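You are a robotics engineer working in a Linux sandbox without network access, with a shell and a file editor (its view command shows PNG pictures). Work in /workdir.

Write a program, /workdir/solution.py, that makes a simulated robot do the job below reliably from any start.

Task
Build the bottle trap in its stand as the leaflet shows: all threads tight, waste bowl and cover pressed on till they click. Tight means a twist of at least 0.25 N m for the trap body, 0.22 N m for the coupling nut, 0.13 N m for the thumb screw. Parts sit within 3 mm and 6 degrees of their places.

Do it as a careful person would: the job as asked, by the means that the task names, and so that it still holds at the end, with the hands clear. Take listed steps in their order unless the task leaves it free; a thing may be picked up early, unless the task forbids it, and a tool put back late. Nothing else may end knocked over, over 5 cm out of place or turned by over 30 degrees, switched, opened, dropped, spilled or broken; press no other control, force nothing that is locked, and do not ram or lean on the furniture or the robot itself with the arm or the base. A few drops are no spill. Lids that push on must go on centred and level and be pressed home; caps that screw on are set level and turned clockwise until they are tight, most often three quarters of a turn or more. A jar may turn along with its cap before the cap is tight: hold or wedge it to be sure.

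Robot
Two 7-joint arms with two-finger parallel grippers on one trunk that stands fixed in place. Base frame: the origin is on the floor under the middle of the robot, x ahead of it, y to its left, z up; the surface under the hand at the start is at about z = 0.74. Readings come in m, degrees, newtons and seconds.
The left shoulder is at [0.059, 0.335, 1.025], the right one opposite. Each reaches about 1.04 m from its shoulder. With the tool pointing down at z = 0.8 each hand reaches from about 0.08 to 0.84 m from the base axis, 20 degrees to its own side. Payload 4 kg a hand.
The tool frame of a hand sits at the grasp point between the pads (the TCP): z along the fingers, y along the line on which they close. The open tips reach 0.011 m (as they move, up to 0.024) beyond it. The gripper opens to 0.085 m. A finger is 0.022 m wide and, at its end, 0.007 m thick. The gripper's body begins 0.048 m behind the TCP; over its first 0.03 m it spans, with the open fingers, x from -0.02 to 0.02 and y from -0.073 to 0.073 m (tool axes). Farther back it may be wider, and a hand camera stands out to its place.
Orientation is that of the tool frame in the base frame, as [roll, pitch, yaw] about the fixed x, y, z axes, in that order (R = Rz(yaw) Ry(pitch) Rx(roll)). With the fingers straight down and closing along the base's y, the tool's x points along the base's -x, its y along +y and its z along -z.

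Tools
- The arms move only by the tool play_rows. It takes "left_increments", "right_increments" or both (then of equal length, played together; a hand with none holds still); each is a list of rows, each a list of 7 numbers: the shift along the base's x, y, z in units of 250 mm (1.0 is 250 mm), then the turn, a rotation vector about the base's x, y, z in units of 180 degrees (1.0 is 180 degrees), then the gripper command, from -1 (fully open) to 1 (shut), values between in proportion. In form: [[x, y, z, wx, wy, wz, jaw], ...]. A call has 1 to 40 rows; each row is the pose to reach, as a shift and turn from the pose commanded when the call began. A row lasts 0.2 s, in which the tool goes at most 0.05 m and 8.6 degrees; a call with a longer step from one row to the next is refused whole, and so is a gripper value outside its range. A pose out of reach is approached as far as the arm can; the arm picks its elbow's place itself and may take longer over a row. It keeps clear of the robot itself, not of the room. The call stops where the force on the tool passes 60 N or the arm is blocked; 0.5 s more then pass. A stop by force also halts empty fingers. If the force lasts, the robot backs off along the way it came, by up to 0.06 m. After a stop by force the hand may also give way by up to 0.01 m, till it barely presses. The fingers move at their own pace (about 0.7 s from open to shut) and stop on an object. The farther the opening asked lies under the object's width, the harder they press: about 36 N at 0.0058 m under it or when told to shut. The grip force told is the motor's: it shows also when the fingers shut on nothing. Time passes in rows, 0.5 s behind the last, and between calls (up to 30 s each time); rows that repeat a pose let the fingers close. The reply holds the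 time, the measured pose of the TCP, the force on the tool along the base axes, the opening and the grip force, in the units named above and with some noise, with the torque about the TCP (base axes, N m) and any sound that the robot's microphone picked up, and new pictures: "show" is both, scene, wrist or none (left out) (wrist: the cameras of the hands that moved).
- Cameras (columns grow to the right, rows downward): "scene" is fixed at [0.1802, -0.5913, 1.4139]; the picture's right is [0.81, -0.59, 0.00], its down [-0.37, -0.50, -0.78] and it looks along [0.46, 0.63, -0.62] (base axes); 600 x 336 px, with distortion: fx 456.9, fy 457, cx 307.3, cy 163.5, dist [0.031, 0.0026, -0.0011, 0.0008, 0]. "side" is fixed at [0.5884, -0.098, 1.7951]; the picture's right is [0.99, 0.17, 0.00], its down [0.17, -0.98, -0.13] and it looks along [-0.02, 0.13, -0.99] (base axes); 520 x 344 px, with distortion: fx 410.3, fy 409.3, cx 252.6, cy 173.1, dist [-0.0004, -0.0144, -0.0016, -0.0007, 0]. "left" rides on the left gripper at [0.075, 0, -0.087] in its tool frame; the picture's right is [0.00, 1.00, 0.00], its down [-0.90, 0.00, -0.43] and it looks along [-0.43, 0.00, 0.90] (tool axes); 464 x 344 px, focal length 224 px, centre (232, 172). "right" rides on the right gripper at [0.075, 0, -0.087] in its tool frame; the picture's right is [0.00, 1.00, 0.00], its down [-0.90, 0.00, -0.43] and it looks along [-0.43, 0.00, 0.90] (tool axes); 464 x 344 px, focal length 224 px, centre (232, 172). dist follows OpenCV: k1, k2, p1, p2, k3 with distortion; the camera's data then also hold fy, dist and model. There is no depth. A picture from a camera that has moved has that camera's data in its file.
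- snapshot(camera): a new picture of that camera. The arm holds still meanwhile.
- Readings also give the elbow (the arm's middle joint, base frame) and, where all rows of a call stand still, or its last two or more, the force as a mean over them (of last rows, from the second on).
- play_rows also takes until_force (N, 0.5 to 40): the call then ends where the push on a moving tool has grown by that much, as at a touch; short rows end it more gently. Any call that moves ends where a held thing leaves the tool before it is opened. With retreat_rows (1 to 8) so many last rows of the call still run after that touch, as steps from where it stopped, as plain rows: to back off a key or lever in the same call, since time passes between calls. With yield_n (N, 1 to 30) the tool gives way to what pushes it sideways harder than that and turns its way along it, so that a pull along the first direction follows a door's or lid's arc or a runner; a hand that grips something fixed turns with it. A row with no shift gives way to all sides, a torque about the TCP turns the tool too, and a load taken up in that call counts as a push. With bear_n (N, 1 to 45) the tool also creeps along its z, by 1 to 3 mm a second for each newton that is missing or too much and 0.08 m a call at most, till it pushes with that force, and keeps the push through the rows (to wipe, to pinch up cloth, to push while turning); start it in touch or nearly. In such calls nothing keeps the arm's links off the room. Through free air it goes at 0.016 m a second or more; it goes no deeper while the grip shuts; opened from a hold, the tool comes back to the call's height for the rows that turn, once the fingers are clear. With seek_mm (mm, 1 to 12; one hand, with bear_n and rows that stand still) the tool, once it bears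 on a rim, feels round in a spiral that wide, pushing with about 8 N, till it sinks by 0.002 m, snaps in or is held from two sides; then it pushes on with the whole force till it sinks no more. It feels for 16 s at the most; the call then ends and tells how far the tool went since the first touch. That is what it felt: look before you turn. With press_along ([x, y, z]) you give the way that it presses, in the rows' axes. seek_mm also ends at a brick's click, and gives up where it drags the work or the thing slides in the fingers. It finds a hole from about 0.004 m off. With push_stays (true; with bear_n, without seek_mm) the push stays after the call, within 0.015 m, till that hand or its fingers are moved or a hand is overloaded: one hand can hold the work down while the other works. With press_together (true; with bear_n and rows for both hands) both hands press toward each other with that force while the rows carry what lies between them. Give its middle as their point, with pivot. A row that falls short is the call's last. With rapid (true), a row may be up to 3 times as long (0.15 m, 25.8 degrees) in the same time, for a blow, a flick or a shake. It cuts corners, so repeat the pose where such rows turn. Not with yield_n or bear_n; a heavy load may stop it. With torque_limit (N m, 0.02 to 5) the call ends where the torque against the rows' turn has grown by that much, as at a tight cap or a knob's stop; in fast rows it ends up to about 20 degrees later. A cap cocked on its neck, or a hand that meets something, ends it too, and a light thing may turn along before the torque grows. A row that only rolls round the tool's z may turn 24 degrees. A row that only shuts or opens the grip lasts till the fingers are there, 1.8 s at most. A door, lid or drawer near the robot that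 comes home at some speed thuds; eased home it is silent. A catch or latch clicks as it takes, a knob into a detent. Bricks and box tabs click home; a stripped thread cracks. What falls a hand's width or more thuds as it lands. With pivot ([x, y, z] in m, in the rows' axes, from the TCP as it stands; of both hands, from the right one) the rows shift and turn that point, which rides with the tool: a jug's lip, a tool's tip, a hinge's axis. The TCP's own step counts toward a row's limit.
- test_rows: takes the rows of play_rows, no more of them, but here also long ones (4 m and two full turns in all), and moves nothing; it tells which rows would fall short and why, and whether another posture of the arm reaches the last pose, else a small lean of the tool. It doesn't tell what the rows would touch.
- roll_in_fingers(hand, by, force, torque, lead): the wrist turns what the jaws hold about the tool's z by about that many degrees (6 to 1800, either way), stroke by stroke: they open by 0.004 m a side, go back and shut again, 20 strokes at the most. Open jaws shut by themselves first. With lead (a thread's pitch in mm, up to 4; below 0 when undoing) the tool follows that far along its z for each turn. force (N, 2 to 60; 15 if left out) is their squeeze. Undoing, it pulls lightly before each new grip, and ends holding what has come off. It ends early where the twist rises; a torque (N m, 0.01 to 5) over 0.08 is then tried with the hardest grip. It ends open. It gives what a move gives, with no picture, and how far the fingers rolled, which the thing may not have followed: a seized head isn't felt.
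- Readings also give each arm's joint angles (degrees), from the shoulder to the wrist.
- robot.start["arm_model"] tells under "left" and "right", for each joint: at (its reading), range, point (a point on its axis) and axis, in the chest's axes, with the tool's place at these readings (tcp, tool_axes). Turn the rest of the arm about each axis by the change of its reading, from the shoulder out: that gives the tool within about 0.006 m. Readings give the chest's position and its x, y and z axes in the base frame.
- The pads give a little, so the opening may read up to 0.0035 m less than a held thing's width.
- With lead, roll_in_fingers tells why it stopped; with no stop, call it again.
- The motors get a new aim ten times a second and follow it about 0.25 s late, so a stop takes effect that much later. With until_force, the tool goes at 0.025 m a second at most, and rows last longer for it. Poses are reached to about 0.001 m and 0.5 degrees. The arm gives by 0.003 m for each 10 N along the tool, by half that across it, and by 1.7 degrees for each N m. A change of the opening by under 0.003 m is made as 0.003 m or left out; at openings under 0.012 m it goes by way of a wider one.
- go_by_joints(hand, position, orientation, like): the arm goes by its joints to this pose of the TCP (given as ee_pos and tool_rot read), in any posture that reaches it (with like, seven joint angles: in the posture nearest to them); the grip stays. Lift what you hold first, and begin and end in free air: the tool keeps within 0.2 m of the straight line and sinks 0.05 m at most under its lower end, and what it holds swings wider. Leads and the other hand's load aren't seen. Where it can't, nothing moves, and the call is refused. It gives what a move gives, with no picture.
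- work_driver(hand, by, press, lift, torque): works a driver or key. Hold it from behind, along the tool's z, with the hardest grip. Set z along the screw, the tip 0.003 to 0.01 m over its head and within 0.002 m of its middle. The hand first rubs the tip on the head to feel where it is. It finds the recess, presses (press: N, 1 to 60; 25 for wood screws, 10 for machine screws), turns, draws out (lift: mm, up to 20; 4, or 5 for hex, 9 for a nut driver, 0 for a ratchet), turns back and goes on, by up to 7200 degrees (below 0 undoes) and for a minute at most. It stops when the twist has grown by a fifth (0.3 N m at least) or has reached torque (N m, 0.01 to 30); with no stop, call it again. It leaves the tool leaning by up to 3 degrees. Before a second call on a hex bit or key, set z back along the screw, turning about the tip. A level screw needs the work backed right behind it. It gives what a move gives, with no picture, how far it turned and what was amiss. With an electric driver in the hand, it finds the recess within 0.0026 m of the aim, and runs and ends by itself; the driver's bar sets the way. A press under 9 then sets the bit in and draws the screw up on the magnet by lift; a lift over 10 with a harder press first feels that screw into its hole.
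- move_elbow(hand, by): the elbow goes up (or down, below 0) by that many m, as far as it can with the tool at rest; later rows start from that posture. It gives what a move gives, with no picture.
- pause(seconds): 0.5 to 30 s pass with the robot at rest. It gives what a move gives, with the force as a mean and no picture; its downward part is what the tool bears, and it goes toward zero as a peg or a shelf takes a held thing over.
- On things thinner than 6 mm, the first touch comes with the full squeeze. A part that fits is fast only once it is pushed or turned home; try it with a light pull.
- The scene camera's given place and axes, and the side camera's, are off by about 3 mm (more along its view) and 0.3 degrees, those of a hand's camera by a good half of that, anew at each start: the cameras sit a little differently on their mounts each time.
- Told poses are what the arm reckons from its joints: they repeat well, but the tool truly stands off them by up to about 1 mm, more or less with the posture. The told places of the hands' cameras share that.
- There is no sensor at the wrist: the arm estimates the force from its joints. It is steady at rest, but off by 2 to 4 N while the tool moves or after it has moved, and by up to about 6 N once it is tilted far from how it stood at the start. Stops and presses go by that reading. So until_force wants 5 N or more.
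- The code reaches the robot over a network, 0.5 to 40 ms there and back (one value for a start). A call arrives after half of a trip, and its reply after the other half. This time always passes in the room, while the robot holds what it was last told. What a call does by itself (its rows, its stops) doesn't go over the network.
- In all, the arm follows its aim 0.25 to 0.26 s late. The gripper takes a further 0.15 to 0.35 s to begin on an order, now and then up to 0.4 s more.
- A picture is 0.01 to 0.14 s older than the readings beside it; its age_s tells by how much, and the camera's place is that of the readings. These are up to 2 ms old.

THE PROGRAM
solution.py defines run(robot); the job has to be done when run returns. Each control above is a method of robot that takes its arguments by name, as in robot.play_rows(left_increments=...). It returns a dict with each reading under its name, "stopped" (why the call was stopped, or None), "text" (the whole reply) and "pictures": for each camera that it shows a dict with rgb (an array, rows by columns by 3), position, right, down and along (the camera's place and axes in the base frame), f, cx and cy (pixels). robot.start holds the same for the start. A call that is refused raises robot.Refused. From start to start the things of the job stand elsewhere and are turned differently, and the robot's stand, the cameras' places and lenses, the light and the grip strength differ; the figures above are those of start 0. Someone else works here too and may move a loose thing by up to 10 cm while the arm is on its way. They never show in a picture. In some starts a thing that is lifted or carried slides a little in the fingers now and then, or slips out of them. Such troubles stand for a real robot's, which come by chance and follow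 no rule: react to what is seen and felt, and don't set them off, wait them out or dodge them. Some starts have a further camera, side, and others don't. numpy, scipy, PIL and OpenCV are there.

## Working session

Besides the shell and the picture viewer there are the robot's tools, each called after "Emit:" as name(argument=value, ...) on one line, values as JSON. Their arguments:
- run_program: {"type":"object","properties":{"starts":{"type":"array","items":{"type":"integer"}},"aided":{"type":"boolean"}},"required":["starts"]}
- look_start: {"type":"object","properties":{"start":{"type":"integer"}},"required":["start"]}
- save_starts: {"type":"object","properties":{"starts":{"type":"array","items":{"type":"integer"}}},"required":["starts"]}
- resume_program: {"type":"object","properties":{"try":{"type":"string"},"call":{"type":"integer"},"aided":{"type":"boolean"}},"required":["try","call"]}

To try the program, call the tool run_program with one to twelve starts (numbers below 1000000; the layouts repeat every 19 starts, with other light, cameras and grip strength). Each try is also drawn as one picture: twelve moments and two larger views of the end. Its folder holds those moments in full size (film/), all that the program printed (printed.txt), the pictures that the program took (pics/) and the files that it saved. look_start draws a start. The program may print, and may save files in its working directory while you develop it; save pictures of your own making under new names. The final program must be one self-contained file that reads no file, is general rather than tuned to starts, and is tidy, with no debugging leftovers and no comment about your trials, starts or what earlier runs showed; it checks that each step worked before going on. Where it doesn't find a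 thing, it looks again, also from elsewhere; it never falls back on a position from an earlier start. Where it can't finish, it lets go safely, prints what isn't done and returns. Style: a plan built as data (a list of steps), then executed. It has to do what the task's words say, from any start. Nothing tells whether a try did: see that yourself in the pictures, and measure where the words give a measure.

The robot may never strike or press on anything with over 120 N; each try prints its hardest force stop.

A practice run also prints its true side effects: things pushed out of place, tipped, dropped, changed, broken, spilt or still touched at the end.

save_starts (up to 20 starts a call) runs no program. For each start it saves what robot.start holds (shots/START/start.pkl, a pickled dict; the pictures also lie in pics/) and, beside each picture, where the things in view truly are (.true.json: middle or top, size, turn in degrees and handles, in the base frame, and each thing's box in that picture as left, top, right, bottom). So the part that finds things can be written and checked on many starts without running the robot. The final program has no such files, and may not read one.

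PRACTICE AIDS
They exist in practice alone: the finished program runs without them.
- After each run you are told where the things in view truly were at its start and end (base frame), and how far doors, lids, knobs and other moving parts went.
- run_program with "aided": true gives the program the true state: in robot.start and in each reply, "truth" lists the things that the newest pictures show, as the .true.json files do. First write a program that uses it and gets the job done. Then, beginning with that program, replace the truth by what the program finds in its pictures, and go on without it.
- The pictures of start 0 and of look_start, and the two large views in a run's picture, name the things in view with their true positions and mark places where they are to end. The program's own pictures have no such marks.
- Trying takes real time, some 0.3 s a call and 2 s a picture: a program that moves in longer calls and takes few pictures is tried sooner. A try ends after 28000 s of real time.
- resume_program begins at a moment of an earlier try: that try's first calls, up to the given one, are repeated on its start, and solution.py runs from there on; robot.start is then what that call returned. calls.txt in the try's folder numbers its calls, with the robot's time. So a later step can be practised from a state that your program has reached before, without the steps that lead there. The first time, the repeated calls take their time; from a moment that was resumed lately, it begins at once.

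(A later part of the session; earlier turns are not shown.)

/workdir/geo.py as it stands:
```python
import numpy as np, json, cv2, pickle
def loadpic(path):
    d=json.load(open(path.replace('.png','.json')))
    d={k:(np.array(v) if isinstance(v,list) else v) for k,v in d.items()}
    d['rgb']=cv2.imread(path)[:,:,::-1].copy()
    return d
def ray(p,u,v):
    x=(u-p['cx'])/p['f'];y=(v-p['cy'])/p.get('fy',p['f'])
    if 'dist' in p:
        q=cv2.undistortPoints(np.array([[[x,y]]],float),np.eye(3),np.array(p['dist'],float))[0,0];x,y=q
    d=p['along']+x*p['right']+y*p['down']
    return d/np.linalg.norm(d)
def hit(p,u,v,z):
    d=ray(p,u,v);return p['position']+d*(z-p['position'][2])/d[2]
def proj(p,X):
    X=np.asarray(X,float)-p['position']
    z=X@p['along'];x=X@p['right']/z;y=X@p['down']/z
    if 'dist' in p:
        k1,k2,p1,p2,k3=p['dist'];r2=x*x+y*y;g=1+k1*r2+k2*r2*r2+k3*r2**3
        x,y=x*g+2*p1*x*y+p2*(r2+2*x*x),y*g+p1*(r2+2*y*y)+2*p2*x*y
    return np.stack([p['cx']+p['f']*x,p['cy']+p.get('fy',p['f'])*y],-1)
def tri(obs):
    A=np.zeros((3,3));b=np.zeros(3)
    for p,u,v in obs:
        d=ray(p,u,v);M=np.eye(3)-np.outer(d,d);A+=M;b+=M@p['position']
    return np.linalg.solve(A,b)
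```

View /workdir/v/c.png

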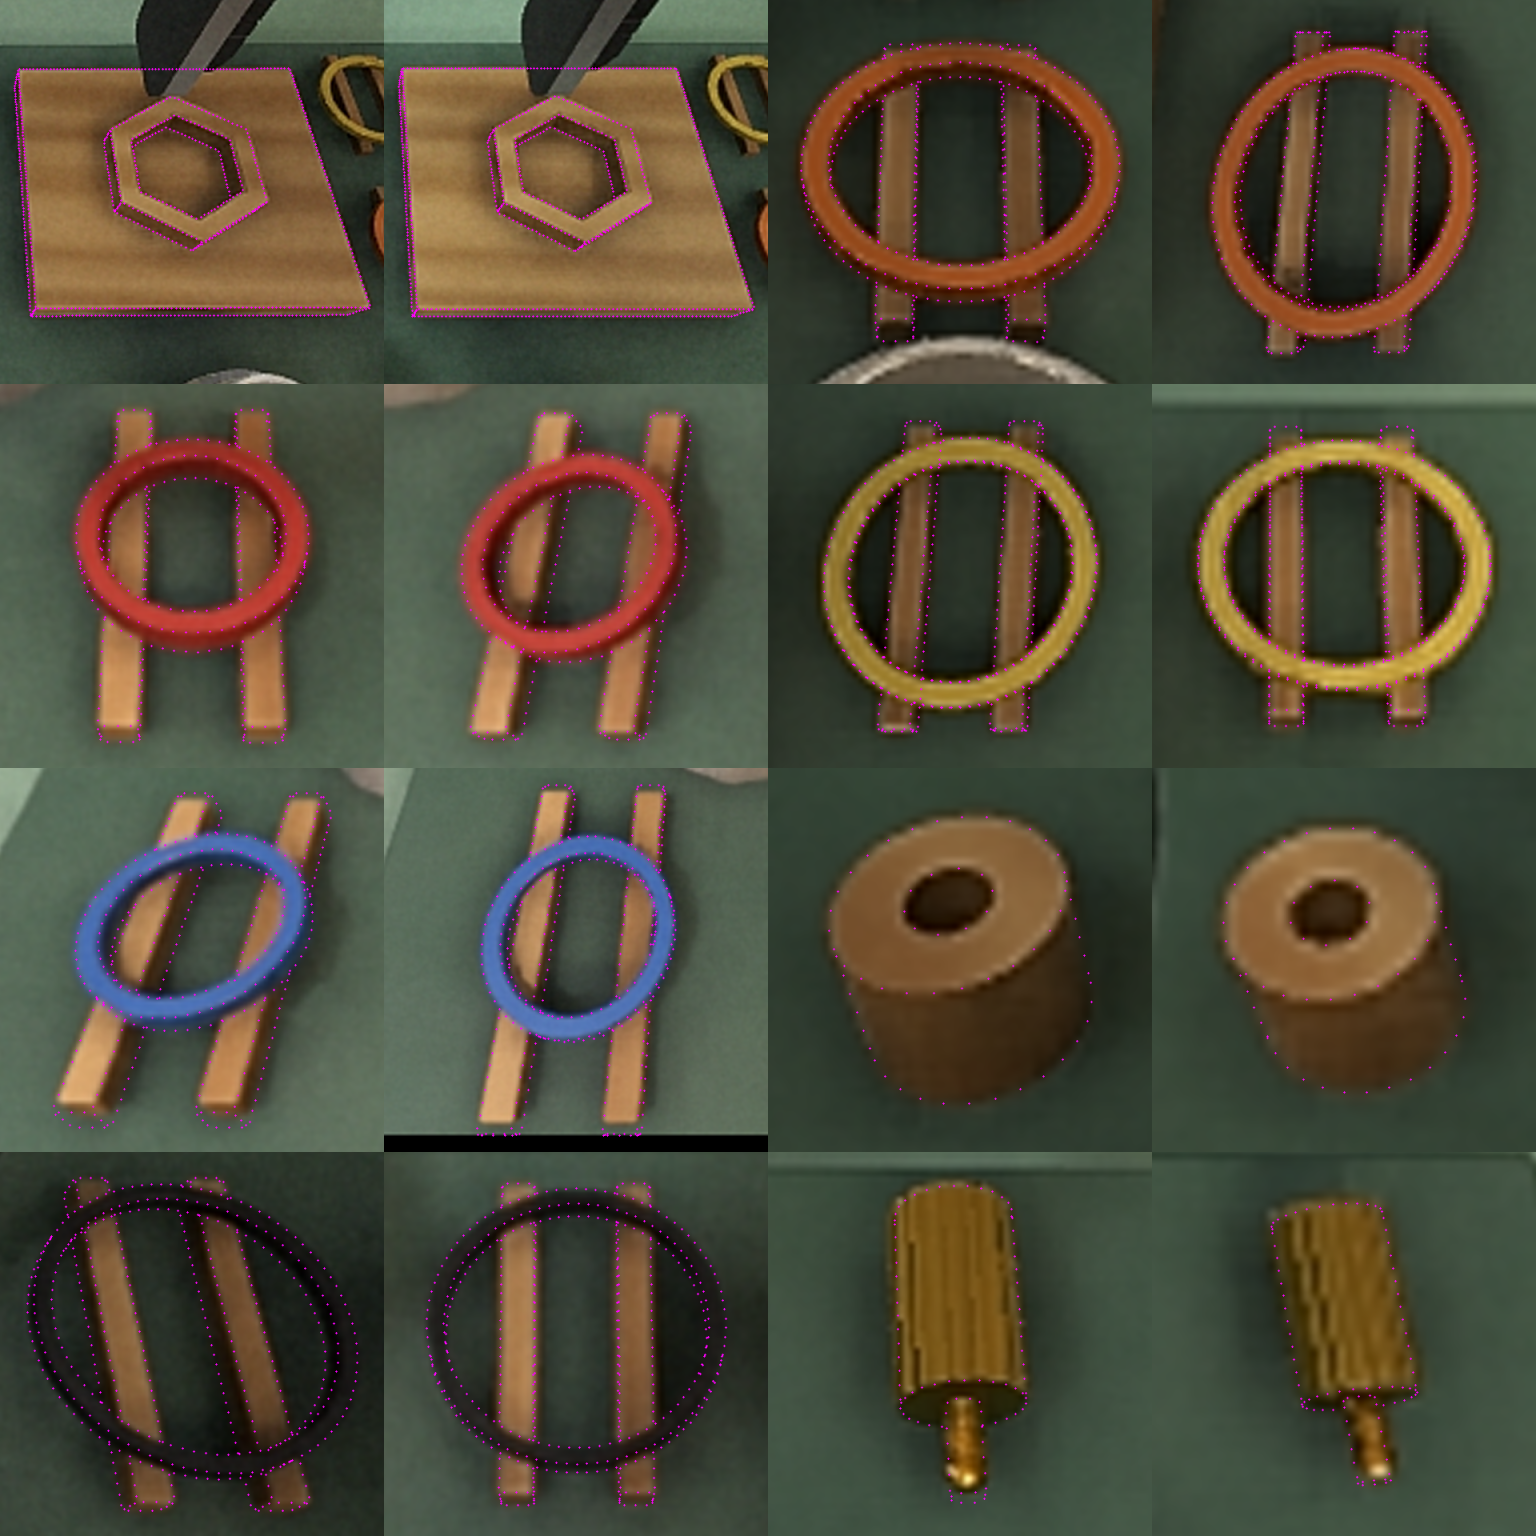

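```bash
cd /workdir; ls; cat devlib.py; cat mk.sh; cat src/a_geom.py
```

```text
devlib.py
df1.py
df2.py
dimfit.py
e1.py
e2.py
e3.py
e4.py
geo.py
gv.py
mk.sh
mont.py
pics
runs
shots
solution.py
src
start0
tab.py
v
vis0.py
import numpy as np, cv2
from scipy.spatial.transform import Rotation as Rot
DOWN=np.diag([-1.,1.,-1.])
def rz(a): return Rot.from_euler('z',a,degrees=True).as_matrix()
def ry(a): return Rot.from_euler('y',a,degrees=True).as_matrix()
def rx(a): return Rot.from_euler('x',a,degrees=True).as_matrix()
CAM=np.array([0.075,0,-0.087])
class Arm:
    def __init__(s,robot,side):
        s.r=robot;s.side=side;s.jaw=-1.;s.take(robot.start)
    def take(s,o):
        s.o=o;k=s.side
        s.p=np.array(o[k+'_ee_pos']);s.R=Rot.from_euler('xyz',o[k+'_tool_rot'],degrees=True).as_matrix()
        s.F=np.array(o[k+'_force']);s.T=np.array(o[k+'_ft_torque']);s.w=o[k+'_width'];s.g=o[k+'_grasp_force'];s.q=np.array(o[k+'_joint angles'])
        return o
    def play(s,rows,**kw):
        return s.take(s.r.play_rows(**{s.side+'_increments':[list(map(float,r)) for r in rows]},**kw))
    def go(s,p=None,R=None,jaw=None,step=0.045,rstep=8.,hold=0,**kw):
        p=s.p if p is None else np.array(p,float);R=s.R if R is None else R
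        if jaw is not None: s.jaw=jaw
        while True:
            d=p-s.p;w=Rot.from_matrix(R@s.R.T).as_rotvec(degrees=True)
            n=max(1,int(np.ceil(max(np.linalg.norm(d)/step,np.linalg.norm(w)/rstep))))
            m=min(n,40-hold)
            rows=[[*(d*i/n/0.25),*(w*i/n/180),s.jaw] for i in range(1,m+1)]
            rows+=[rows[-1]]*hold
            o=s.play(rows,**kw)
            if m==n or o['stopped']: return o
    def grip(s,jaw):
        s.jaw=jaw
        return s.play([[0,0,0,0,0,0,jaw]])
    def snap(s):
        return s.r.snapshot(camera=s.side)['pictures'][s.side]
    def look(s,target,dist,yaw=0,pitch=0):
        R=rz(yaw)@ry(-pitch)@DOWN
        a=R@np.array([-0.43,0,0.903])
        o=s.go(np.array(target)-a*dist-R@CAM,R)
        return s.snap()
    def info(s,tag=''):
        print(tag,s.side,'p',s.p,'rpy',s.o[s.side+'_tool_rot'],'F',s.F,'T',s.T,'w',s.w,'g',s.g,'q',s.q,'stop',s.o['stopped'])
def tip(w):
    s=0.643-(0.0425-w/2)/0.05715
    return 0.011+0.05715*(np.sqrt(1-s*s)-0.766)
def jawfor(w): return float(np.clip(1-2*w/0.085,-1,1))
def things(o): return {t['name']:t for t in o.get('truth',[])} if isinstance(o.get('truth'),list) else o.get('truth')
#!/bin/bash
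cat devlib.py "$1" > solution.py
import itertools

import cv2
import numpy as np
from scipy.spatial.transform import Rotation

MM = 0.001
EX, EY, EZ = np.eye(3)


# ---------------------------------------------------------------- frames

def turn(axis, degrees):
    return Rotation.from_rotvec(np.asarray(axis, float) * degrees, degrees=True).as_matrix()


def frame(rot=np.eye(3), pos=(0, 0, 0)):
    pose = np.eye(4)
    pose[:3, :3], pose[:3, 3] = rot, pos
    return pose


def shift(x=0.0, y=0.0, z=0.0):
    return frame(pos=(x, y, z))


def inverse(pose):
    return frame(pose[:3, :3].T, -pose[:3, :3].T @ pose[:3, 3])


def apply(pose, points):
    return np.asarray(points) @ pose[:3, :3].T + pose[:3, 3]


def rotation_vector(rot):
    return Rotation.from_matrix(rot).as_rotvec(degrees=True)


def unit(vector):
    return vector / np.maximum(np.linalg.norm(vector, axis=-1, keepdims=True), 1e-12)


def angle_between(a, b):
    return float(np.degrees(np.arccos(np.clip(unit(a) @ unit(b), -1, 1))))


def heading(vector):
    return float(np.degrees(np.arctan2(vector[1], vector[0])))


def wrap(degrees, period=360.0):
    return (degrees + period / 2) % period - period / 2


# ---------------------------------------------------------------- shapes

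class Solid:
    """A turned solid, or a regular prism, from its counter-clockwise (radius, height) outline in mm."""

    CELL = 0.25 * MM

    def __init__(self, outline, sides=0, pose=np.eye(4)):
        self.outline = np.array(outline, float) * MM
        self.sides, self.pose, self.to_local = sides, pose, inverse(pose)
        cells = np.round(self.outline / self.CELL).astype(np.int32) + 8
        cells[cells[:, 0] == 8, 0] = 0
        section = np.zeros(cells.max(0)[::-1] + 8, np.uint8)
        cv2.fillPoly(section, [cells], 1)
        self.section = cv2.erode(section, np.ones((4, 4), np.uint8)).astype(bool)

    def contains(self, points):
        x, y, z = np.moveaxis(apply(self.to_local, points), -1, 0)
        radius = np.hypot(x, y)
        if self.sides:
            step = 2 * np.pi / self.sides
            radius = radius * np.cos((np.arctan2(y, x) + step / 2) % step - step / 2)
        rows, cols = self.section.shape
        return self.section[np.clip((z / self.CELL + 8.5).astype(int), 0, rows - 1),
                            np.minimum((radius / self.CELL + 8.5).astype(int), cols - 1)]

    def ring(self, radius, height, angles):
        if self.sides:
            step = 2 * np.pi / self.sides
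            facing = np.round(angles / step) * step
            radius = radius / np.cos(angles - facing)
        else:
            facing = angles
        flat = np.zeros_like(angles)
        return (np.stack([radius * np.cos(angles), radius * np.sin(angles), flat + height], -1),
                np.stack([-np.sin(facing), np.cos(facing), flat], -1))

    def edges(self, eye, spacing):
        """Points and tangents of the creases and of the outline as seen from the eye."""
        ex, ey, ez = apply(self.to_local, eye)
        found = []
        for (r0, z0), (r1, z1) in zip(self.outline, np.roll(self.outline, -1, 0)):
            if r0 > 0:
                count = max(8, int(2 * np.pi * r0 / spacing))
                found.append(self.ring(r0, z0, (np.arange(count) + 0.5) * 2 * np.pi / count))
            if z1 - z0 < 2.4 * MM or min(r0, r1) <= 0:
                continue
            if self.sides:
                angles = (np.arange(self.sides) + 0.5) * 2 * np.pi / self.sides
            else:
                cosine = (r0 + (r1 - r0) / (z1 - z0) * (ez - z0)) / max(np.hypot(ex, ey), 1e-9)
                if abs(cosine) >= 1:
                    continue
                angles = np.arctan2(ey, ex) + np.arccos(cosine) * np.array([-1, 1])
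            count = max(1, int((z1 - z0) / spacing))
            share = (np.arange(count)[:, None] + 0.5) / count
            for low, high in zip(self.ring(r0, z0, angles)[0], self.ring(r1, z1, angles)[0]):
                found.append((low + share * (high - low), np.tile(unit(high - low), (count, 1))))
        points, tangents = (np.concatenate(column) for column in zip(*found))
        return apply(self.pose, points), tangents @ self.pose[:3, :3].T

    def surface(self, spacing):
        points = []
        for start, end in zip(self.outline, np.roll(self.outline, -1, 0)):
            count = max(1, int(round(np.linalg.norm(end - start) / spacing)))
            for radius, height in start + (end - start) * np.arange(count)[:, None] / count:
                around = max(1, int(np.ceil(2 * np.pi * radius / spacing)))
                points.append(self.ring(radius, height, np.arange(around) * 2 * np.pi / around)[0])
        return apply(self.pose, np.concatenate(points))


class Box:
    """A box between two corners given in mm."""

    def __init__(self, low, high):
        self.low, self.high = np.array(low, float) * MM, np.array(high, float) * MM

    def contains(self, points):
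        return np.all((points > self.low + 0.3 * MM) & (points < self.high - 0.3 * MM), -1)

    def edges(self, eye, spacing):
        points, tangents = [], []
        for axis in range(3):
            count = max(1, int((self.high - self.low)[axis] / spacing))
            for corner in itertools.product(*[(self.low[i], self.high[i]) if i != axis else (0,) for i in range(3)]):
                along = self.low[axis] + (self.high - self.low)[axis] * (np.arange(count) + 0.5) / count
                points.append(np.array(corner) + along[:, None] * np.eye(3)[axis])
                tangents.append(np.tile(np.eye(3)[axis], (count, 1)))
        return np.concatenate(points), np.concatenate(tangents)

    def surface(self, spacing):
        ticks = [np.linspace(a, b, int(np.ceil((b - a) / spacing)) + 1) for a, b in zip(self.low, self.high)]
        points = np.stack(np.meshgrid(*ticks), -1).reshape(-1, 3)
        return points[~self.contains(points)]


class Shape:
    """A union of solids."""

    def __init__(self, *solids):
        self.solids = solids
        self.cloud = np.concatenate([solid.surface(4 * MM) for solid in solids])
        self.middle = (self.cloud.min(0) + self.cloud.max(0)) / 2
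        self.reach = np.linalg.norm(self.cloud - self.middle, axis=1).max()

    def contains(self, points):
        return np.any([solid.contains(points) for solid in self.solids], 0)

    def hides(self, points, eye, step=1.0 * MM):
        """Which points lie behind this shape as seen from the eye, all in the shape's frame."""
        hidden = np.zeros(len(points), bool)
        rays = unit(eye - points)
        nearest = np.sum((self.middle - points) * rays, 1)
        chord = self.reach ** 2 - np.sum((self.middle - points) ** 2, 1) + nearest ** 2
        close = (chord > 0) & (nearest + np.sqrt(np.abs(chord)) > 0)
        if close.any():
            first = np.maximum(nearest - np.sqrt(np.abs(chord)), 0.6 * MM)[close]
            length = (nearest + np.sqrt(np.abs(chord)))[close] - first
            travel = first[:, None] + np.arange(0, max(length.max(), step), step)
            samples = points[close, None] + travel[..., None] * rays[close, None]
            hidden[close] = self.contains(samples.astype(np.float32)).any(1)
        return hidden

    def visible_edges(self, eye, spacing):
        points, tangents = (np.concatenate(column) for column in zip(*[s.edges(eye, spacing) for s in self.solids]))
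        seen = ~self.hides(points, eye)
        return points[seen], tangents[seen]
```

```bash
cd /workdir; cat dimfit.py; cat tab.py; cat mont.py; cat e3.py; cat e4.py
```

```text
import sys;sys.path.insert(0,'src')
from a_geom import *
from geo import loadpic
from scipy.ndimage import map_coordinates
def cam(p):
    return frame(np.stack([p['right'],p['down'],p['along']],1),p['position'])
def project(p,P):
    Q=apply(inverse(p['T']),P);return Q[...,:2]/Q[...,2:]*p['f']+[p['cx']-0.5,p['cy']-0.5]
def prep(path):
    p=loadpic(path);p['T']=cam(p);u,_,vt=np.linalg.svd(p['T'][:3,:3]);p['T'][:3,:3]=u@vt
    im=cv2.GaussianBlur(p['rgb'].astype(np.float32),(0,0),0.6)
    p['im']=im;return p
def search(p,uv,n,R):
    s=np.arange(-R-1,R+1.01,0.25);t=np.stack([-n[:,1],n[:,0]],1)
    prof=0
    for k in (-1,0,1):
        xy=(uv[:,None]+s[None,:,None]*n[:,None]+k*t[:,None]).astype(np.float32)
        prof=prof+cv2.remap(p['im'],xy[...,0],xy[...,1],cv2.INTER_CUBIC)/3
    g=np.linalg.norm(prof[:,4:]-prof[:,:-4],axis=2);s=s[2:-2]
    pk=(g[:,1:-1]>=g[:,2:])&(g[:,1:-1]>g[:,:-2])
    sc=np.where(pk,np.minimum(g[:,1:-1],40)*np.exp(-0.5*(s[1:-1]/(R*0.7))**2),0)
    i=sc.argmax(1)+1;r=np.arange(len(i));a,b,c=g[r,i-1],g[r,i],g[r,i+1]
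    off=s[i]+0.25*0.5*(a-c)/np.minimum(a-2*b+c,-1e-6)
    return np.clip(off,-R-1,R+1),np.where(sc.max(1)>0,b,0)
def wiggle(T,d): return frame(Rotation.from_rotvec(d[3:]).as_matrix()@T[:3,:3],T[:3,3]+d[:3])
def draw(p,T,shape,half=None,size=480,spacing=1.2*MM,pts=None):
    if pts is None: pts=apply(T,shape.visible_edges(apply(inverse(T),p['T'][:3,3]),spacing)[0])
    uv=project(p,pts);c=(uv.min(0)+uv.max(0))/2;half=half or (uv.max(0)-uv.min(0)).max()/2+6
    S=size/2/half;M=np.array([[-S,0,S*c[0]+size/2],[0,-S,S*c[1]+size/2]])
    im=cv2.warpAffine(p['rgb'][:,:,::-1].copy(),M,(size,size),flags=cv2.INTER_CUBIC)
    for q in uv@M[:,:2].T+M[:,2]: cv2.circle(im,(int(round(q[0])),int(round(q[1]))),1,(255,0,255),-1)
    return im
def fit(build,dims,views,fixed=(),iters=10,R0=6,dsig=1.0,mask=None):
    """views: list of [pic, T, sigma6]; each view has its own pose"""
    keys=[k for k in dims if k not in fixed];d0=dict(dims);dims=dict(dims);T0=[v[1].copy() for v in views]
    for it in range(iters):
        R=max(1.5,R0*0.7**it);sh=build(**dims);n=len(keys)+6*len(views);H=np.zeros((n,n));b=np.zeros(n)
        alt=[build(**{**dims,k:dims[k]+1e-3}) for k in keys] if it>=3 else []
        for j,v in enumerate(views):
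            p,T,sg=v;eye=apply(inverse(T),p['T'][:3,3])
            E=lambda s:[np.concatenate(c) for c in zip(*[q.edges(eye,1.2*MM) for q in s.solids])]
            P,Tn=E(sh);vis=~sh.hides(P,eye);W=apply(T,P);uv=project(p,W);t=unit(project(p,apply(T,P+Tn*1e-4))-uv);nn=np.stack([-t[:,1],t[:,0]],1)
            off,g=search(p,uv,nn,R);w=vis*np.clip((g-4)/15,0,1)/(1+(off/(0.35*R))**2)**2
            J=np.zeros((len(P),n))
            for i,a in enumerate(alt):
                P2=E(a)[0]
                if len(P2)==len(P): J[:,i]=((project(p,apply(T,P2))-uv)*nn).sum(1)/1e-3
            for i in range(6):
                J[:,len(keys)+6*j+i]=((project(p,apply(wiggle(T,np.eye(6)[i]*1e-5),P))-uv)*nn).sum(1)/1e-5
            H+=(J*w[:,None]).T@J/4;b+=J.T@(w*off)/4
            sl=slice(len(keys)+6*j,len(keys)+6*j+6);pr=1/np.array(sg)**2
            H[sl,sl]+=np.diag(pr);b[sl]-=pr*np.r_[T[:3,3]-T0[j][:3,3],Rotation.from_matrix(T[:3,:3]@T0[j][:3,:3].T).as_rotvec()]
        for i,k in enumerate(keys): H[i,i]+=1/dsig**2;b[i]-=(dims[k]-d0[k])/dsig**2
        x=np.linalg.solve(H,b)
        for i,k in enumerate(keys): dims[k]+=x[i]
        for j,v in enumerate(views): v[1]=wiggle(v[1],x[len(keys)+6*j:][:6])
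    sd=np.sqrt(np.diag(np.linalg.inv(H)))
    print({k:(round(float(dims[k]),1),round(float(sd[i]),2)) for i,k in enumerate(keys)})
    return dims,build(**dims)
def coarse(p,T,sh,R=10):
    P,Tn=sh.visible_edges(apply(inverse(T),p['T'][:3,3]),1.5*MM);uv=project(p,apply(T,P));t=unit(project(p,apply(T,P+Tn*1e-4))-uv)
    gx=cv2.Sobel(p['im'],-1,1,0)/8;gy=cv2.Sobel(p['im'],-1,0,1)/8;best=(-1,)
    for dx in range(-R,R+1):
        for dy in range(-R,R+1):
            q=np.round(uv+[dx,dy]).astype(int);q[:,0]=q[:,0].clip(0,463);q[:,1]=q[:,1].clip(0,343)
            s=np.minimum(np.linalg.norm(gx[q[:,1],q[:,0]]*-t[:,1:]+gy[q[:,1],q[:,0]]*t[:,:1],axis=1),12).mean()
            best=max(best,(s,dx,dy))
    z=apply(inverse(p['T']),apply(T,sh.middle))[2]
    return shift(*(p['T'][:3,:3]@np.array([best[1],best[2],0])*z/p['f']))@T
import json,glob,numpy as np,pickle
T={}
for s in range(19):
    d={}
    for f in glob.glob(f'shots/{s}/pics/*.true.json'):
        for t in json.load(open(f))['things']:
            d[t['name']]=t
    T[s]=d
allnames=set(n for d in T.values() for n in d)
for s in range(19):
    st=pickle.load(open(f'shots/{s}/start.pkl','rb'))
    b=T[s].get('trap parts board',{})
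    c=T[s].get('trap stand',{})
    print(s,b.get('centre'),b.get('yaw'),c.get('centre'),c.get('yaw'),st['left_ee_pos'],st['right_ee_pos'],list(st['pictures']))
for n in sorted(allnames):
    print(n)
    for s in range(19):
        if n not in T[s]: print('  ',s,'--');continue
        t=T[s][n];b=T[s].get('trap parts board')
        if b is None: continue
        a=np.radians(b['yaw']+90);R=np.array([[np.cos(a),np.sin(a)],[-np.sin(a),np.cos(a)]])
        rel=R@(np.array(t['centre'][:2])-b['centre'][:2])
        print('  ',s,np.round(rel*1000).astype(int),'y',round(t['yaw']),'t',t['tilt'],np.round((np.array(t['foot_top_z'])-b['foot_top_z'][0]-0.016)*1000).astype(int),end=' |')
        if s%4==3: print()
    print()
import sys,cv2,numpy as np,glob,os
def mont(files,out,cols=3,scale=1.4,rot=False,crop=None):
    ims=[]
    for f in files:
        im=cv2.imread(f)
        if crop: im=im[crop[1]:crop[3],crop[0]:crop[2]]
        if rot: im=im[::-1,::-1].copy()
        im=cv2.resize(im,None,fx=scale,fy=scale,interpolation=cv2.INTER_CUBIC)
        cv2.putText(im,os.path.basename(f)[:-4],(3,16),0,0.55,(0,255,255),2)
        ims.append(im)
    h=max(i.shape[0] for i in ims);w=max(i.shape[1] for i in ims)
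    ims=[cv2.copyMakeBorder(i,0,h-i.shape[0],0,w-i.shape[1],0) for i in ims]
    while len(ims)%cols: ims.append(np.zeros_like(ims[0]))
    cv2.imwrite(out,np.vstack([np.hstack(ims[i:i+cols]) for i in range(0,len(ims),cols)]))
def run(robot):
    L=Arm(robot,'left');R=Arm(robot,'right')
    np.set_printoptions(suppress=True,precision=2,linewidth=200)
    def pr(t): print(t,np.round((L.p-tgt)*1000,1),np.round(Rot.from_matrix(L.R@DOWN.T).as_rotvec(degrees=True),2),L.F,L.T)
    tgt=np.array([0.55,0.1,1.0])
    L.go(tgt,DOWN);pr('go')
    for i in range(5): L.play([[0,0,0,0,0,0,-1]]);pr('zero')
    for i in range(2): L.play([[0,0,0,0,0,0,-1]]*6);pr('zero6')
    for i in range(2): L.take(robot.pause(seconds=1));pr('pause')
    for i in range(6): L.play([[0.0003/0.25,0,0,0,0,0,-1]]);pr('x+.3')
    for i in range(6): L.play([[-0.0003/0.25,0,0,0,0,0,-1]]);pr('x-.3')
    for i in range(5): L.play([[0,0,-0.002/0.25,0,0,0,-1]]);pr('z-2')
    for i in range(3): L.play([[0,0,-0.001*k/0.25,0,0,0,-1] for k in range(1,11)]);pr('z-10')
    L.play([[0,0,0.04/0.25,0,0,0,-1]]);pr('z+40')
    for i in range(4): L.play([[0,0,0,0,0,8*k/180,-1] for k in range(1,6)]);pr('yaw+40')
    for i in range(4): L.play([[0,0,0,0,0,-8*k/180,-1] for k in range(1,6)]);pr('yaw-40')
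    o=robot.test_rows(left_increments=[[0.2,0,0,0,0,0,-1],[1.2,0,0,0,0,0,-1],[0,0,0,0,0,-0.5,-1],[0,0,0,0,0,0.5,-1]]);print(o)
    o=robot.test_rows(left_increments=[[0.1,0,0,0,0,0,-1],[0,0,0,0,0,0.9,-1],[0,0,0,0,0,1.6,-1]]);print(o)
    o=robot.test_rows(left_increments=[[0,0,0,0,0,-0.25,-1],[0,0,0,0,0,-0.5,-1],[0,0,0,0,0,-0.7,-1]]);print(o)
    L.go([0.58,0.08,1.0],rz(145)@DOWN);L.info()
    R.look(L.p+[0,0,0.05],0.26,55,64);R.info()
    for j in [0,1]: L.grip(j);L.info();R.snap()
    L.go(None,rz(235)@DOWN,jaw=-1);L.info();R.snap()
    L.go(None,rz(55)@DOWN,jaw=-1);L.info();R.snap()
    R.look(L.p+[0,0,0.15],0.3,55,64);R.info()
    L.go(None,rz(145)@DOWN,jaw=-1);L.info();R.snap()
import pickle
def run(robot):
    L=Arm(robot,'left');R=Arm(robot,'right')
    T={t['name']:t for t in robot.start['truth']}
    b=np.array(T['trap parts board']['centre']);sx,sy=b[0]+0.04,b[1]
    out=[]
    def snap(A,tag):
        p=A.snap();out.append(dict(side=A.side,tag=tag,pic=p,p=A.p,R=A.R,w=A.w))
    def yawto(A,p,y0,y1):
        n=int(np.ceil(abs(y1-y0)/8));d=np.array(p)-A.p;n=max(n,int(np.ceil(np.linalg.norm(d)/0.045)))
        A.play([[*(d*i/n/0.25),0,0,(y1-y0)*i/n/180,A.jaw] for i in range(1,n+1)])
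    for A,sg in ((L,1),(R,-1)):
        out.append(dict(side=A.side,tag='start',pic=robot.start['pictures'][A.side],p=A.p,R=A.R,w=A.w))
    R.go([0.42,-0.38,1.1],DOWN)
    for A,sg in ((L,1),(R,-1)):
        q=A.q[6]
        if q<0: yawto(A,A.p,0,-sg*180);yawto(A,A.p,0,-sg*180)
        A.go([sx-0.06,sy+sg*0.22,1.02],rz(sg*20)@DOWN);snap(A,'survey');A.info()
        c=[sx-0.05,sy+sg*0.12,0.95]
        y=20
        for y1 in (0,90,180,270):
            yawto(A,c,sg*y,sg*y1);y=y1;snap(A,'cal');A.info()
            A.jaw={0:-0.5,90:0,180:-1,270:-1}[y1]
        yawto(A,[sx+0.03,sy+sg*0.27,1.0],sg*y,sg*200);snap(A,'survey');A.info()
        yawto(A,[0.42,sg*0.38,1.1],sg*200,sg*30)
    pickle.dump(dict(views=out,truth=T),open('views.pkl','wb'))
```

```bash
cd /workdir; cat e2.py; python3 tab.py | head -19; python3 -c "
import json
print(json.dumps(json.load(open('shots/7/pics/000_left.true.json')))[:3500])"; ls shots/7/pics
```

```text
def run(robot):
    L=Arm(robot,'left');R=Arm(robot,'right')
    print(str(robot.start['truth'])[:300])
    B=np.array([0.546,0.001,0.756])
    # small corrections
    tgt=np.array([0.5,0.2,1.0])
    for i in range(5):
        L.go(tgt,DOWN);print(np.round((L.p-tgt)*1000,1),np.round(Rot.from_matrix(L.R@DOWN.T).as_rotvec(degrees=True),2))
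    for j in [-0.8,-0.5,0,0.5,0.8,1,-1]:
        L.grip(j);print(j,L.w,L.g); L.snap()
    def show(H,V,sg,items):
        for name,xy,w,ztip,zc,yaw in items:
            p=B+[xy[0]/1000,xy[1]/1000,ztip/1000+tip(w/1000)]
            Rg=rz(yaw)@DOWN
            H.go([p[0],p[1],0.97],Rg,jaw=jawfor(w/1000+0.022))
            H.go(p+[0,0,0.03]);H.go(p,Rg);H.grip(1);H.info(name);H.snap()
            H.go(p+[0,0,0.2]);
            H.go([0.6,0.05*sg,1.05],rz(50*(1 if sg<0 else 0))@DOWN);H.info('up')
            c=H.p+[0,0,(zc-ztip)/1000-tip(w/1000)]
            V.look(c,0.17,sg*55,64);V.info('view')
            H.go(H.p,Rot.from_rotvec(np.array([-np.sin(np.radians(sg*55)),np.cos(np.radians(sg*55)),0])*35,degrees=True).as_matrix()@H.R);H.info('tilt');V.snap()
            H.go(H.p,rz(50*(1 if sg<0 else 0))@DOWN)
            V.go(V.p+[-0.03,-sg*0.12,0.0])
            H.go(p+[0,0,0.2],Rg);H.go(p+[0,0,0.01],Rg);H.go(p+[0,0,0.0005],Rg);H.grip(jawfor(w/1000+0.02));H.go([p[0],p[1],0.97])
    show(L,R,1,[('cup',(-87,-12),52,44,29,0),('sieve',(-55,116),45,37,25,0),('pipe',(1,254),32,112,60,0),('nut',(95,338),51,17,14,60),('body',(95,220),41,66,38,0)])
    L.go([0.42,0.25,1.05],DOWN,jaw=-1)
    R.go([0.45,-0.2,1.05],DOWN)
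    show(R,L,-1,[('bowl',(-85,-130),60,33,24,0),('strainer',(-59,-257),60,12,10,0),('cover',(86,-295),58,8,10,0),('gasket',(5,-130),60,6,10,0)])
0 [0.596, 0.051, 0.759] -90.0 [0.636, 0.051, 0.773] -90.0 [0.502, 0.2084, 1.0545] [0.4378, -0.1426, 1.1023] ['scene', 'right', 'left', 'side']
1 [0.546, 0.001, 0.759] -90.0 [0.586, 0.001, 0.773] -90.0 [0.4283, 0.1675, 1.0973] [0.5247, -0.1405, 1.0025] ['scene', 'right', 'left', 'side']
2 [0.546, 0.051, 0.759] -90.0 [0.586, 0.051, 0.773] -90.0 [0.4658, 0.2798, 1.0294] [0.5354, -0.0915, 1.0109] ['scene', 'right', 'left', 'side']
3 [0.596, -0.049, 0.759] -90.0 [0.636, -0.049, 0.773] -90.0 [0.4302, 0.1617, 1.0541] [0.5175, -0.1633, 1.0004] ['scene', 'right', 'left', 'side']
4 [0.596, -0.049, 0.759] -90.0 [0.636, -0.049, 0.773] -90.0 [0.5064, 0.1962, 1.0417] [0.4937, -0.2276, 1.0308] ['scene', 'right', 'left', 'side']
5 [0.596, -0.049, 0.759] -90.0 None None [0.5089, 0.192, 1.0191] [0.4691, -0.2748, 1.0056] ['scene', 'right', 'left', 'side']
6 [0.546, 0.051, 0.759] -90.0 [0.586, 0.051, 0.773] -90.0 [0.511, 0.348, 1.0254] [0.533, -0.1049, 1.0018] ['scene', 'right', 'left', 'side']
7 [0.546, 0.001, 0.759] -90.0 [0.586, 0.001, 0.773] -90.0 [0.4621, 0.2862, 1.0965] [0.5195, -0.1595, 1.0147] ['scene', 'right', 'left', 'side']
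8 [0.646, -0.099, 0.759] -90.0 [0.686, -0.099, 0.773] -90.0 [0.442, 0.1256, 1.0661] [0.4948, -0.2254, 1.0373] ['scene', 'right', 'left', 'side']
9 [0.546, 0.001, 0.759] -90.0 [0.586, 0.001, 0.773] -90.0 [0.4955, 0.2238, 1.0581] [0.5291, -0.1226, 1.02] ['scene', 'right', 'left', 'side']
10 [0.596, 0.051, 0.759] -90.0 [0.636, 0.051, 0.773] -90.0 [0.4738, 0.2657, 1.0195] [0.4279, -0.1691, 1.0917] ['scene', 'right', 'left', 'side']
11 [0.596, -0.049, 0.759] -90.0 [0.636, -0.049, 0.773] -90.0 [0.4814, 0.2522, 1.055] [0.4311, -0.1593, 1.0642] ['scene', 'right', 'left', 'side']
12 [0.546, 0.001, 0.759] -90.0 [0.586, 0.001, 0.773] -90.0 [0.4695, 0.2731, 1.0179] [0.5212, -0.1557, 1.0067] ['scene', 'right', 'left', 'side']
13 [0.546, 0.001, 0.759] -90.0 [0.586, 0.001, 0.773] -90.0 [0.4066, 0.2129, 1.0962] [0.5077, -0.1942, 1.0207] ['scene', 'right', 'left', 'side']
14 [0.546, 0.001, 0.759] -90.0 [0.586, 0.001, 0.773] -90.0 [0.4797, 0.2553, 1.0367] [0.5153, -0.1723, 1.0187] ['scene', 'right', 'left', 'side']
15 [0.546, -0.049, 0.759] -90.0 [0.586, -0.049, 0.773] -90.0 [0.5162, 0.1703, 1.0259] [0.4222, -0.182, 1.1011] ['scene', 'right', 'left', 'side']
16 [0.546, 0.051, 0.759] -90.0 [0.586, 0.051, 0.773] -90.0 [0.4695, 0.2721, 1.0827] [0.4514, -0.089, 1.09] ['scene', 'right', 'left', 'side']
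17 [0.546, -0.049, 0.759] -90.0 [0.586, -0.049, 0.773] -90.0 [0.4127, 0.2025, 1.105] [0.5117, -0.183, 1.0427] ['scene', 'right', 'left', 'side']
18 [0.546, -0.049, 0.759] -90.0 [0.586, -0.049, 0.773] -90.0 [0.4248, 0.1761, 1.0651] [0.4307, -0.1612, 1.0691] ['scene', 'right', 'left', 'side']
{"time_s": 0.0, "things": [{"name": "trap cup", "centre": [0.461, 0.131, 0.785], "size": [0.059, 0.059, 0.058], "yaw": -90.0, "tilt": 0, "foot_top_z": [0.756, 0.814], "box": [123, 93, 164, 131]}, {"name": "hair sieve", "centre": [0.46, 0.032, 0.78], "size": [0.045, 0.045, 0.049], "yaw": -22.0, "tilt": 0, "foot_top_z": [0.756, 0.805], "box": [68, 97, 110, 127]}, {"name": "cup seal", "centre": [0.641, 0.131, 0.765], "size": [0.06, 0.06, 0.005], "yaw": -90.0, "tilt": 0, "foot_top_z": [0.763, 0.768], "box": [148, 181, 176, 206]}, {"name": "dip pipe", "centre": [0.551, 0.221, 0.819], "size": [0.039, 0.039, 0.127], "yaw": -90.0, "tilt": 0, "foot_top_z": [0.756, 0.883], "box": [181, 147, 209, 192]}, {"name": "pipe washer", "centre": [0.461, 0.221, 0.766], "size": [0.041, 0.041, 0.007], "yaw": -90.0, "tilt": 0, "foot_top_z": [0.763, 0.77], "box": [186, 98, 209, 122]}, {"name": "slip ring", "centre": [0.461, 0.306, 0.765], "size": [0.041, 0.041, 0.005], "yaw": -90.0, "tilt": 0, "foot_top_z": [0.763, 0.768], "box": [232, 98, 255, 121]}, {"name": "waste gasket", "centre": [0.551, -0.129, 0.765], "size": [0.06, 0.06, 0.005], "yaw": -90.0, "tilt": 0, "foot_top_z": [0.763, 0.768], "box": [11, 141, 44, 170]}, {"name": "fibre washer", "centre": [0.641, -0.129, 0.765], "size": [0.06, 0.06, 0.004], "yaw": -90.0, "tilt": 0, "foot_top_z": [0.763, 0.767], "box": [29, 182, 59, 206]}, {"name": "waste strainer", "centre": [0.478, -0.285, 0.765], "size": [0.06, 0.06, 0.019], "yaw": -161.0, "tilt": 0, "foot_top_z":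 [0.756, 0.775]}, {"name": "trap body", "centre": [0.641, 0.241, 0.794], "size": [0.1, 0.06, 0.076], "yaw": 90.0, "tilt": 0, "foot_top_z": [0.756, 0.832], "box": [185, 180, 235, 220]}, {"name": "coupling nut", "centre": [0.544, 0.335, 0.77], "size": [0.051, 0.051, 0.029], "yaw": 14.0, "tilt": 0, "foot_top_z": [0.756, 0.785], "box": [244, 139, 271, 167]}, {"name": "waste bowl", "centre": [0.461, -0.129, 0.78], "size": [0.06, 0.06, 0.048], "yaw": -90.0, "tilt": 0, "foot_top_z": [0.756, 0.804], "box": [0, 97, 24, 131]}, {"name": "thumb screw", "centre": [0.492, -0.203, 0.765], "size": [0.018, 0.018, 0.043], "yaw": -143.0, "tilt": 90, "foot_top_z": [0.756, 0.774]}, {"name": "waste cover", "centre": [0.59, -0.21, 0.765], "size": [0.058, 0.058, 0.019], "yaw": 71.0, "tilt": 0, "foot_top_z": [0.756, 0.775], "box": [0, 164, 11, 187]}, {"name": "trap stand", "centre": [0.586, 0.001, 0.773], "size": [0.16, 0.14, 0.034], "yaw": -90.0, "tilt": 0, "foot_top_z": [0.756, 0.79], "box": [43, 138, 141, 202]}, {"name": "trap parts board", "centre": [0.546, 0.001, 0.759], "size": [0.72, 0.29, 0.038], "yaw": -90.0, "tilt": 0, "foot_top_z": [0.74, 0.778], "box": [0, 74, 274, 210]}]}
000_left.json
000_left.png
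000_left.true.json
000_right.json
000_right.png
000_right.true.json
000_scene.json
000_scene.png
000_scene.true.json
000_side.json
000_side.png
000_side.true.json
```

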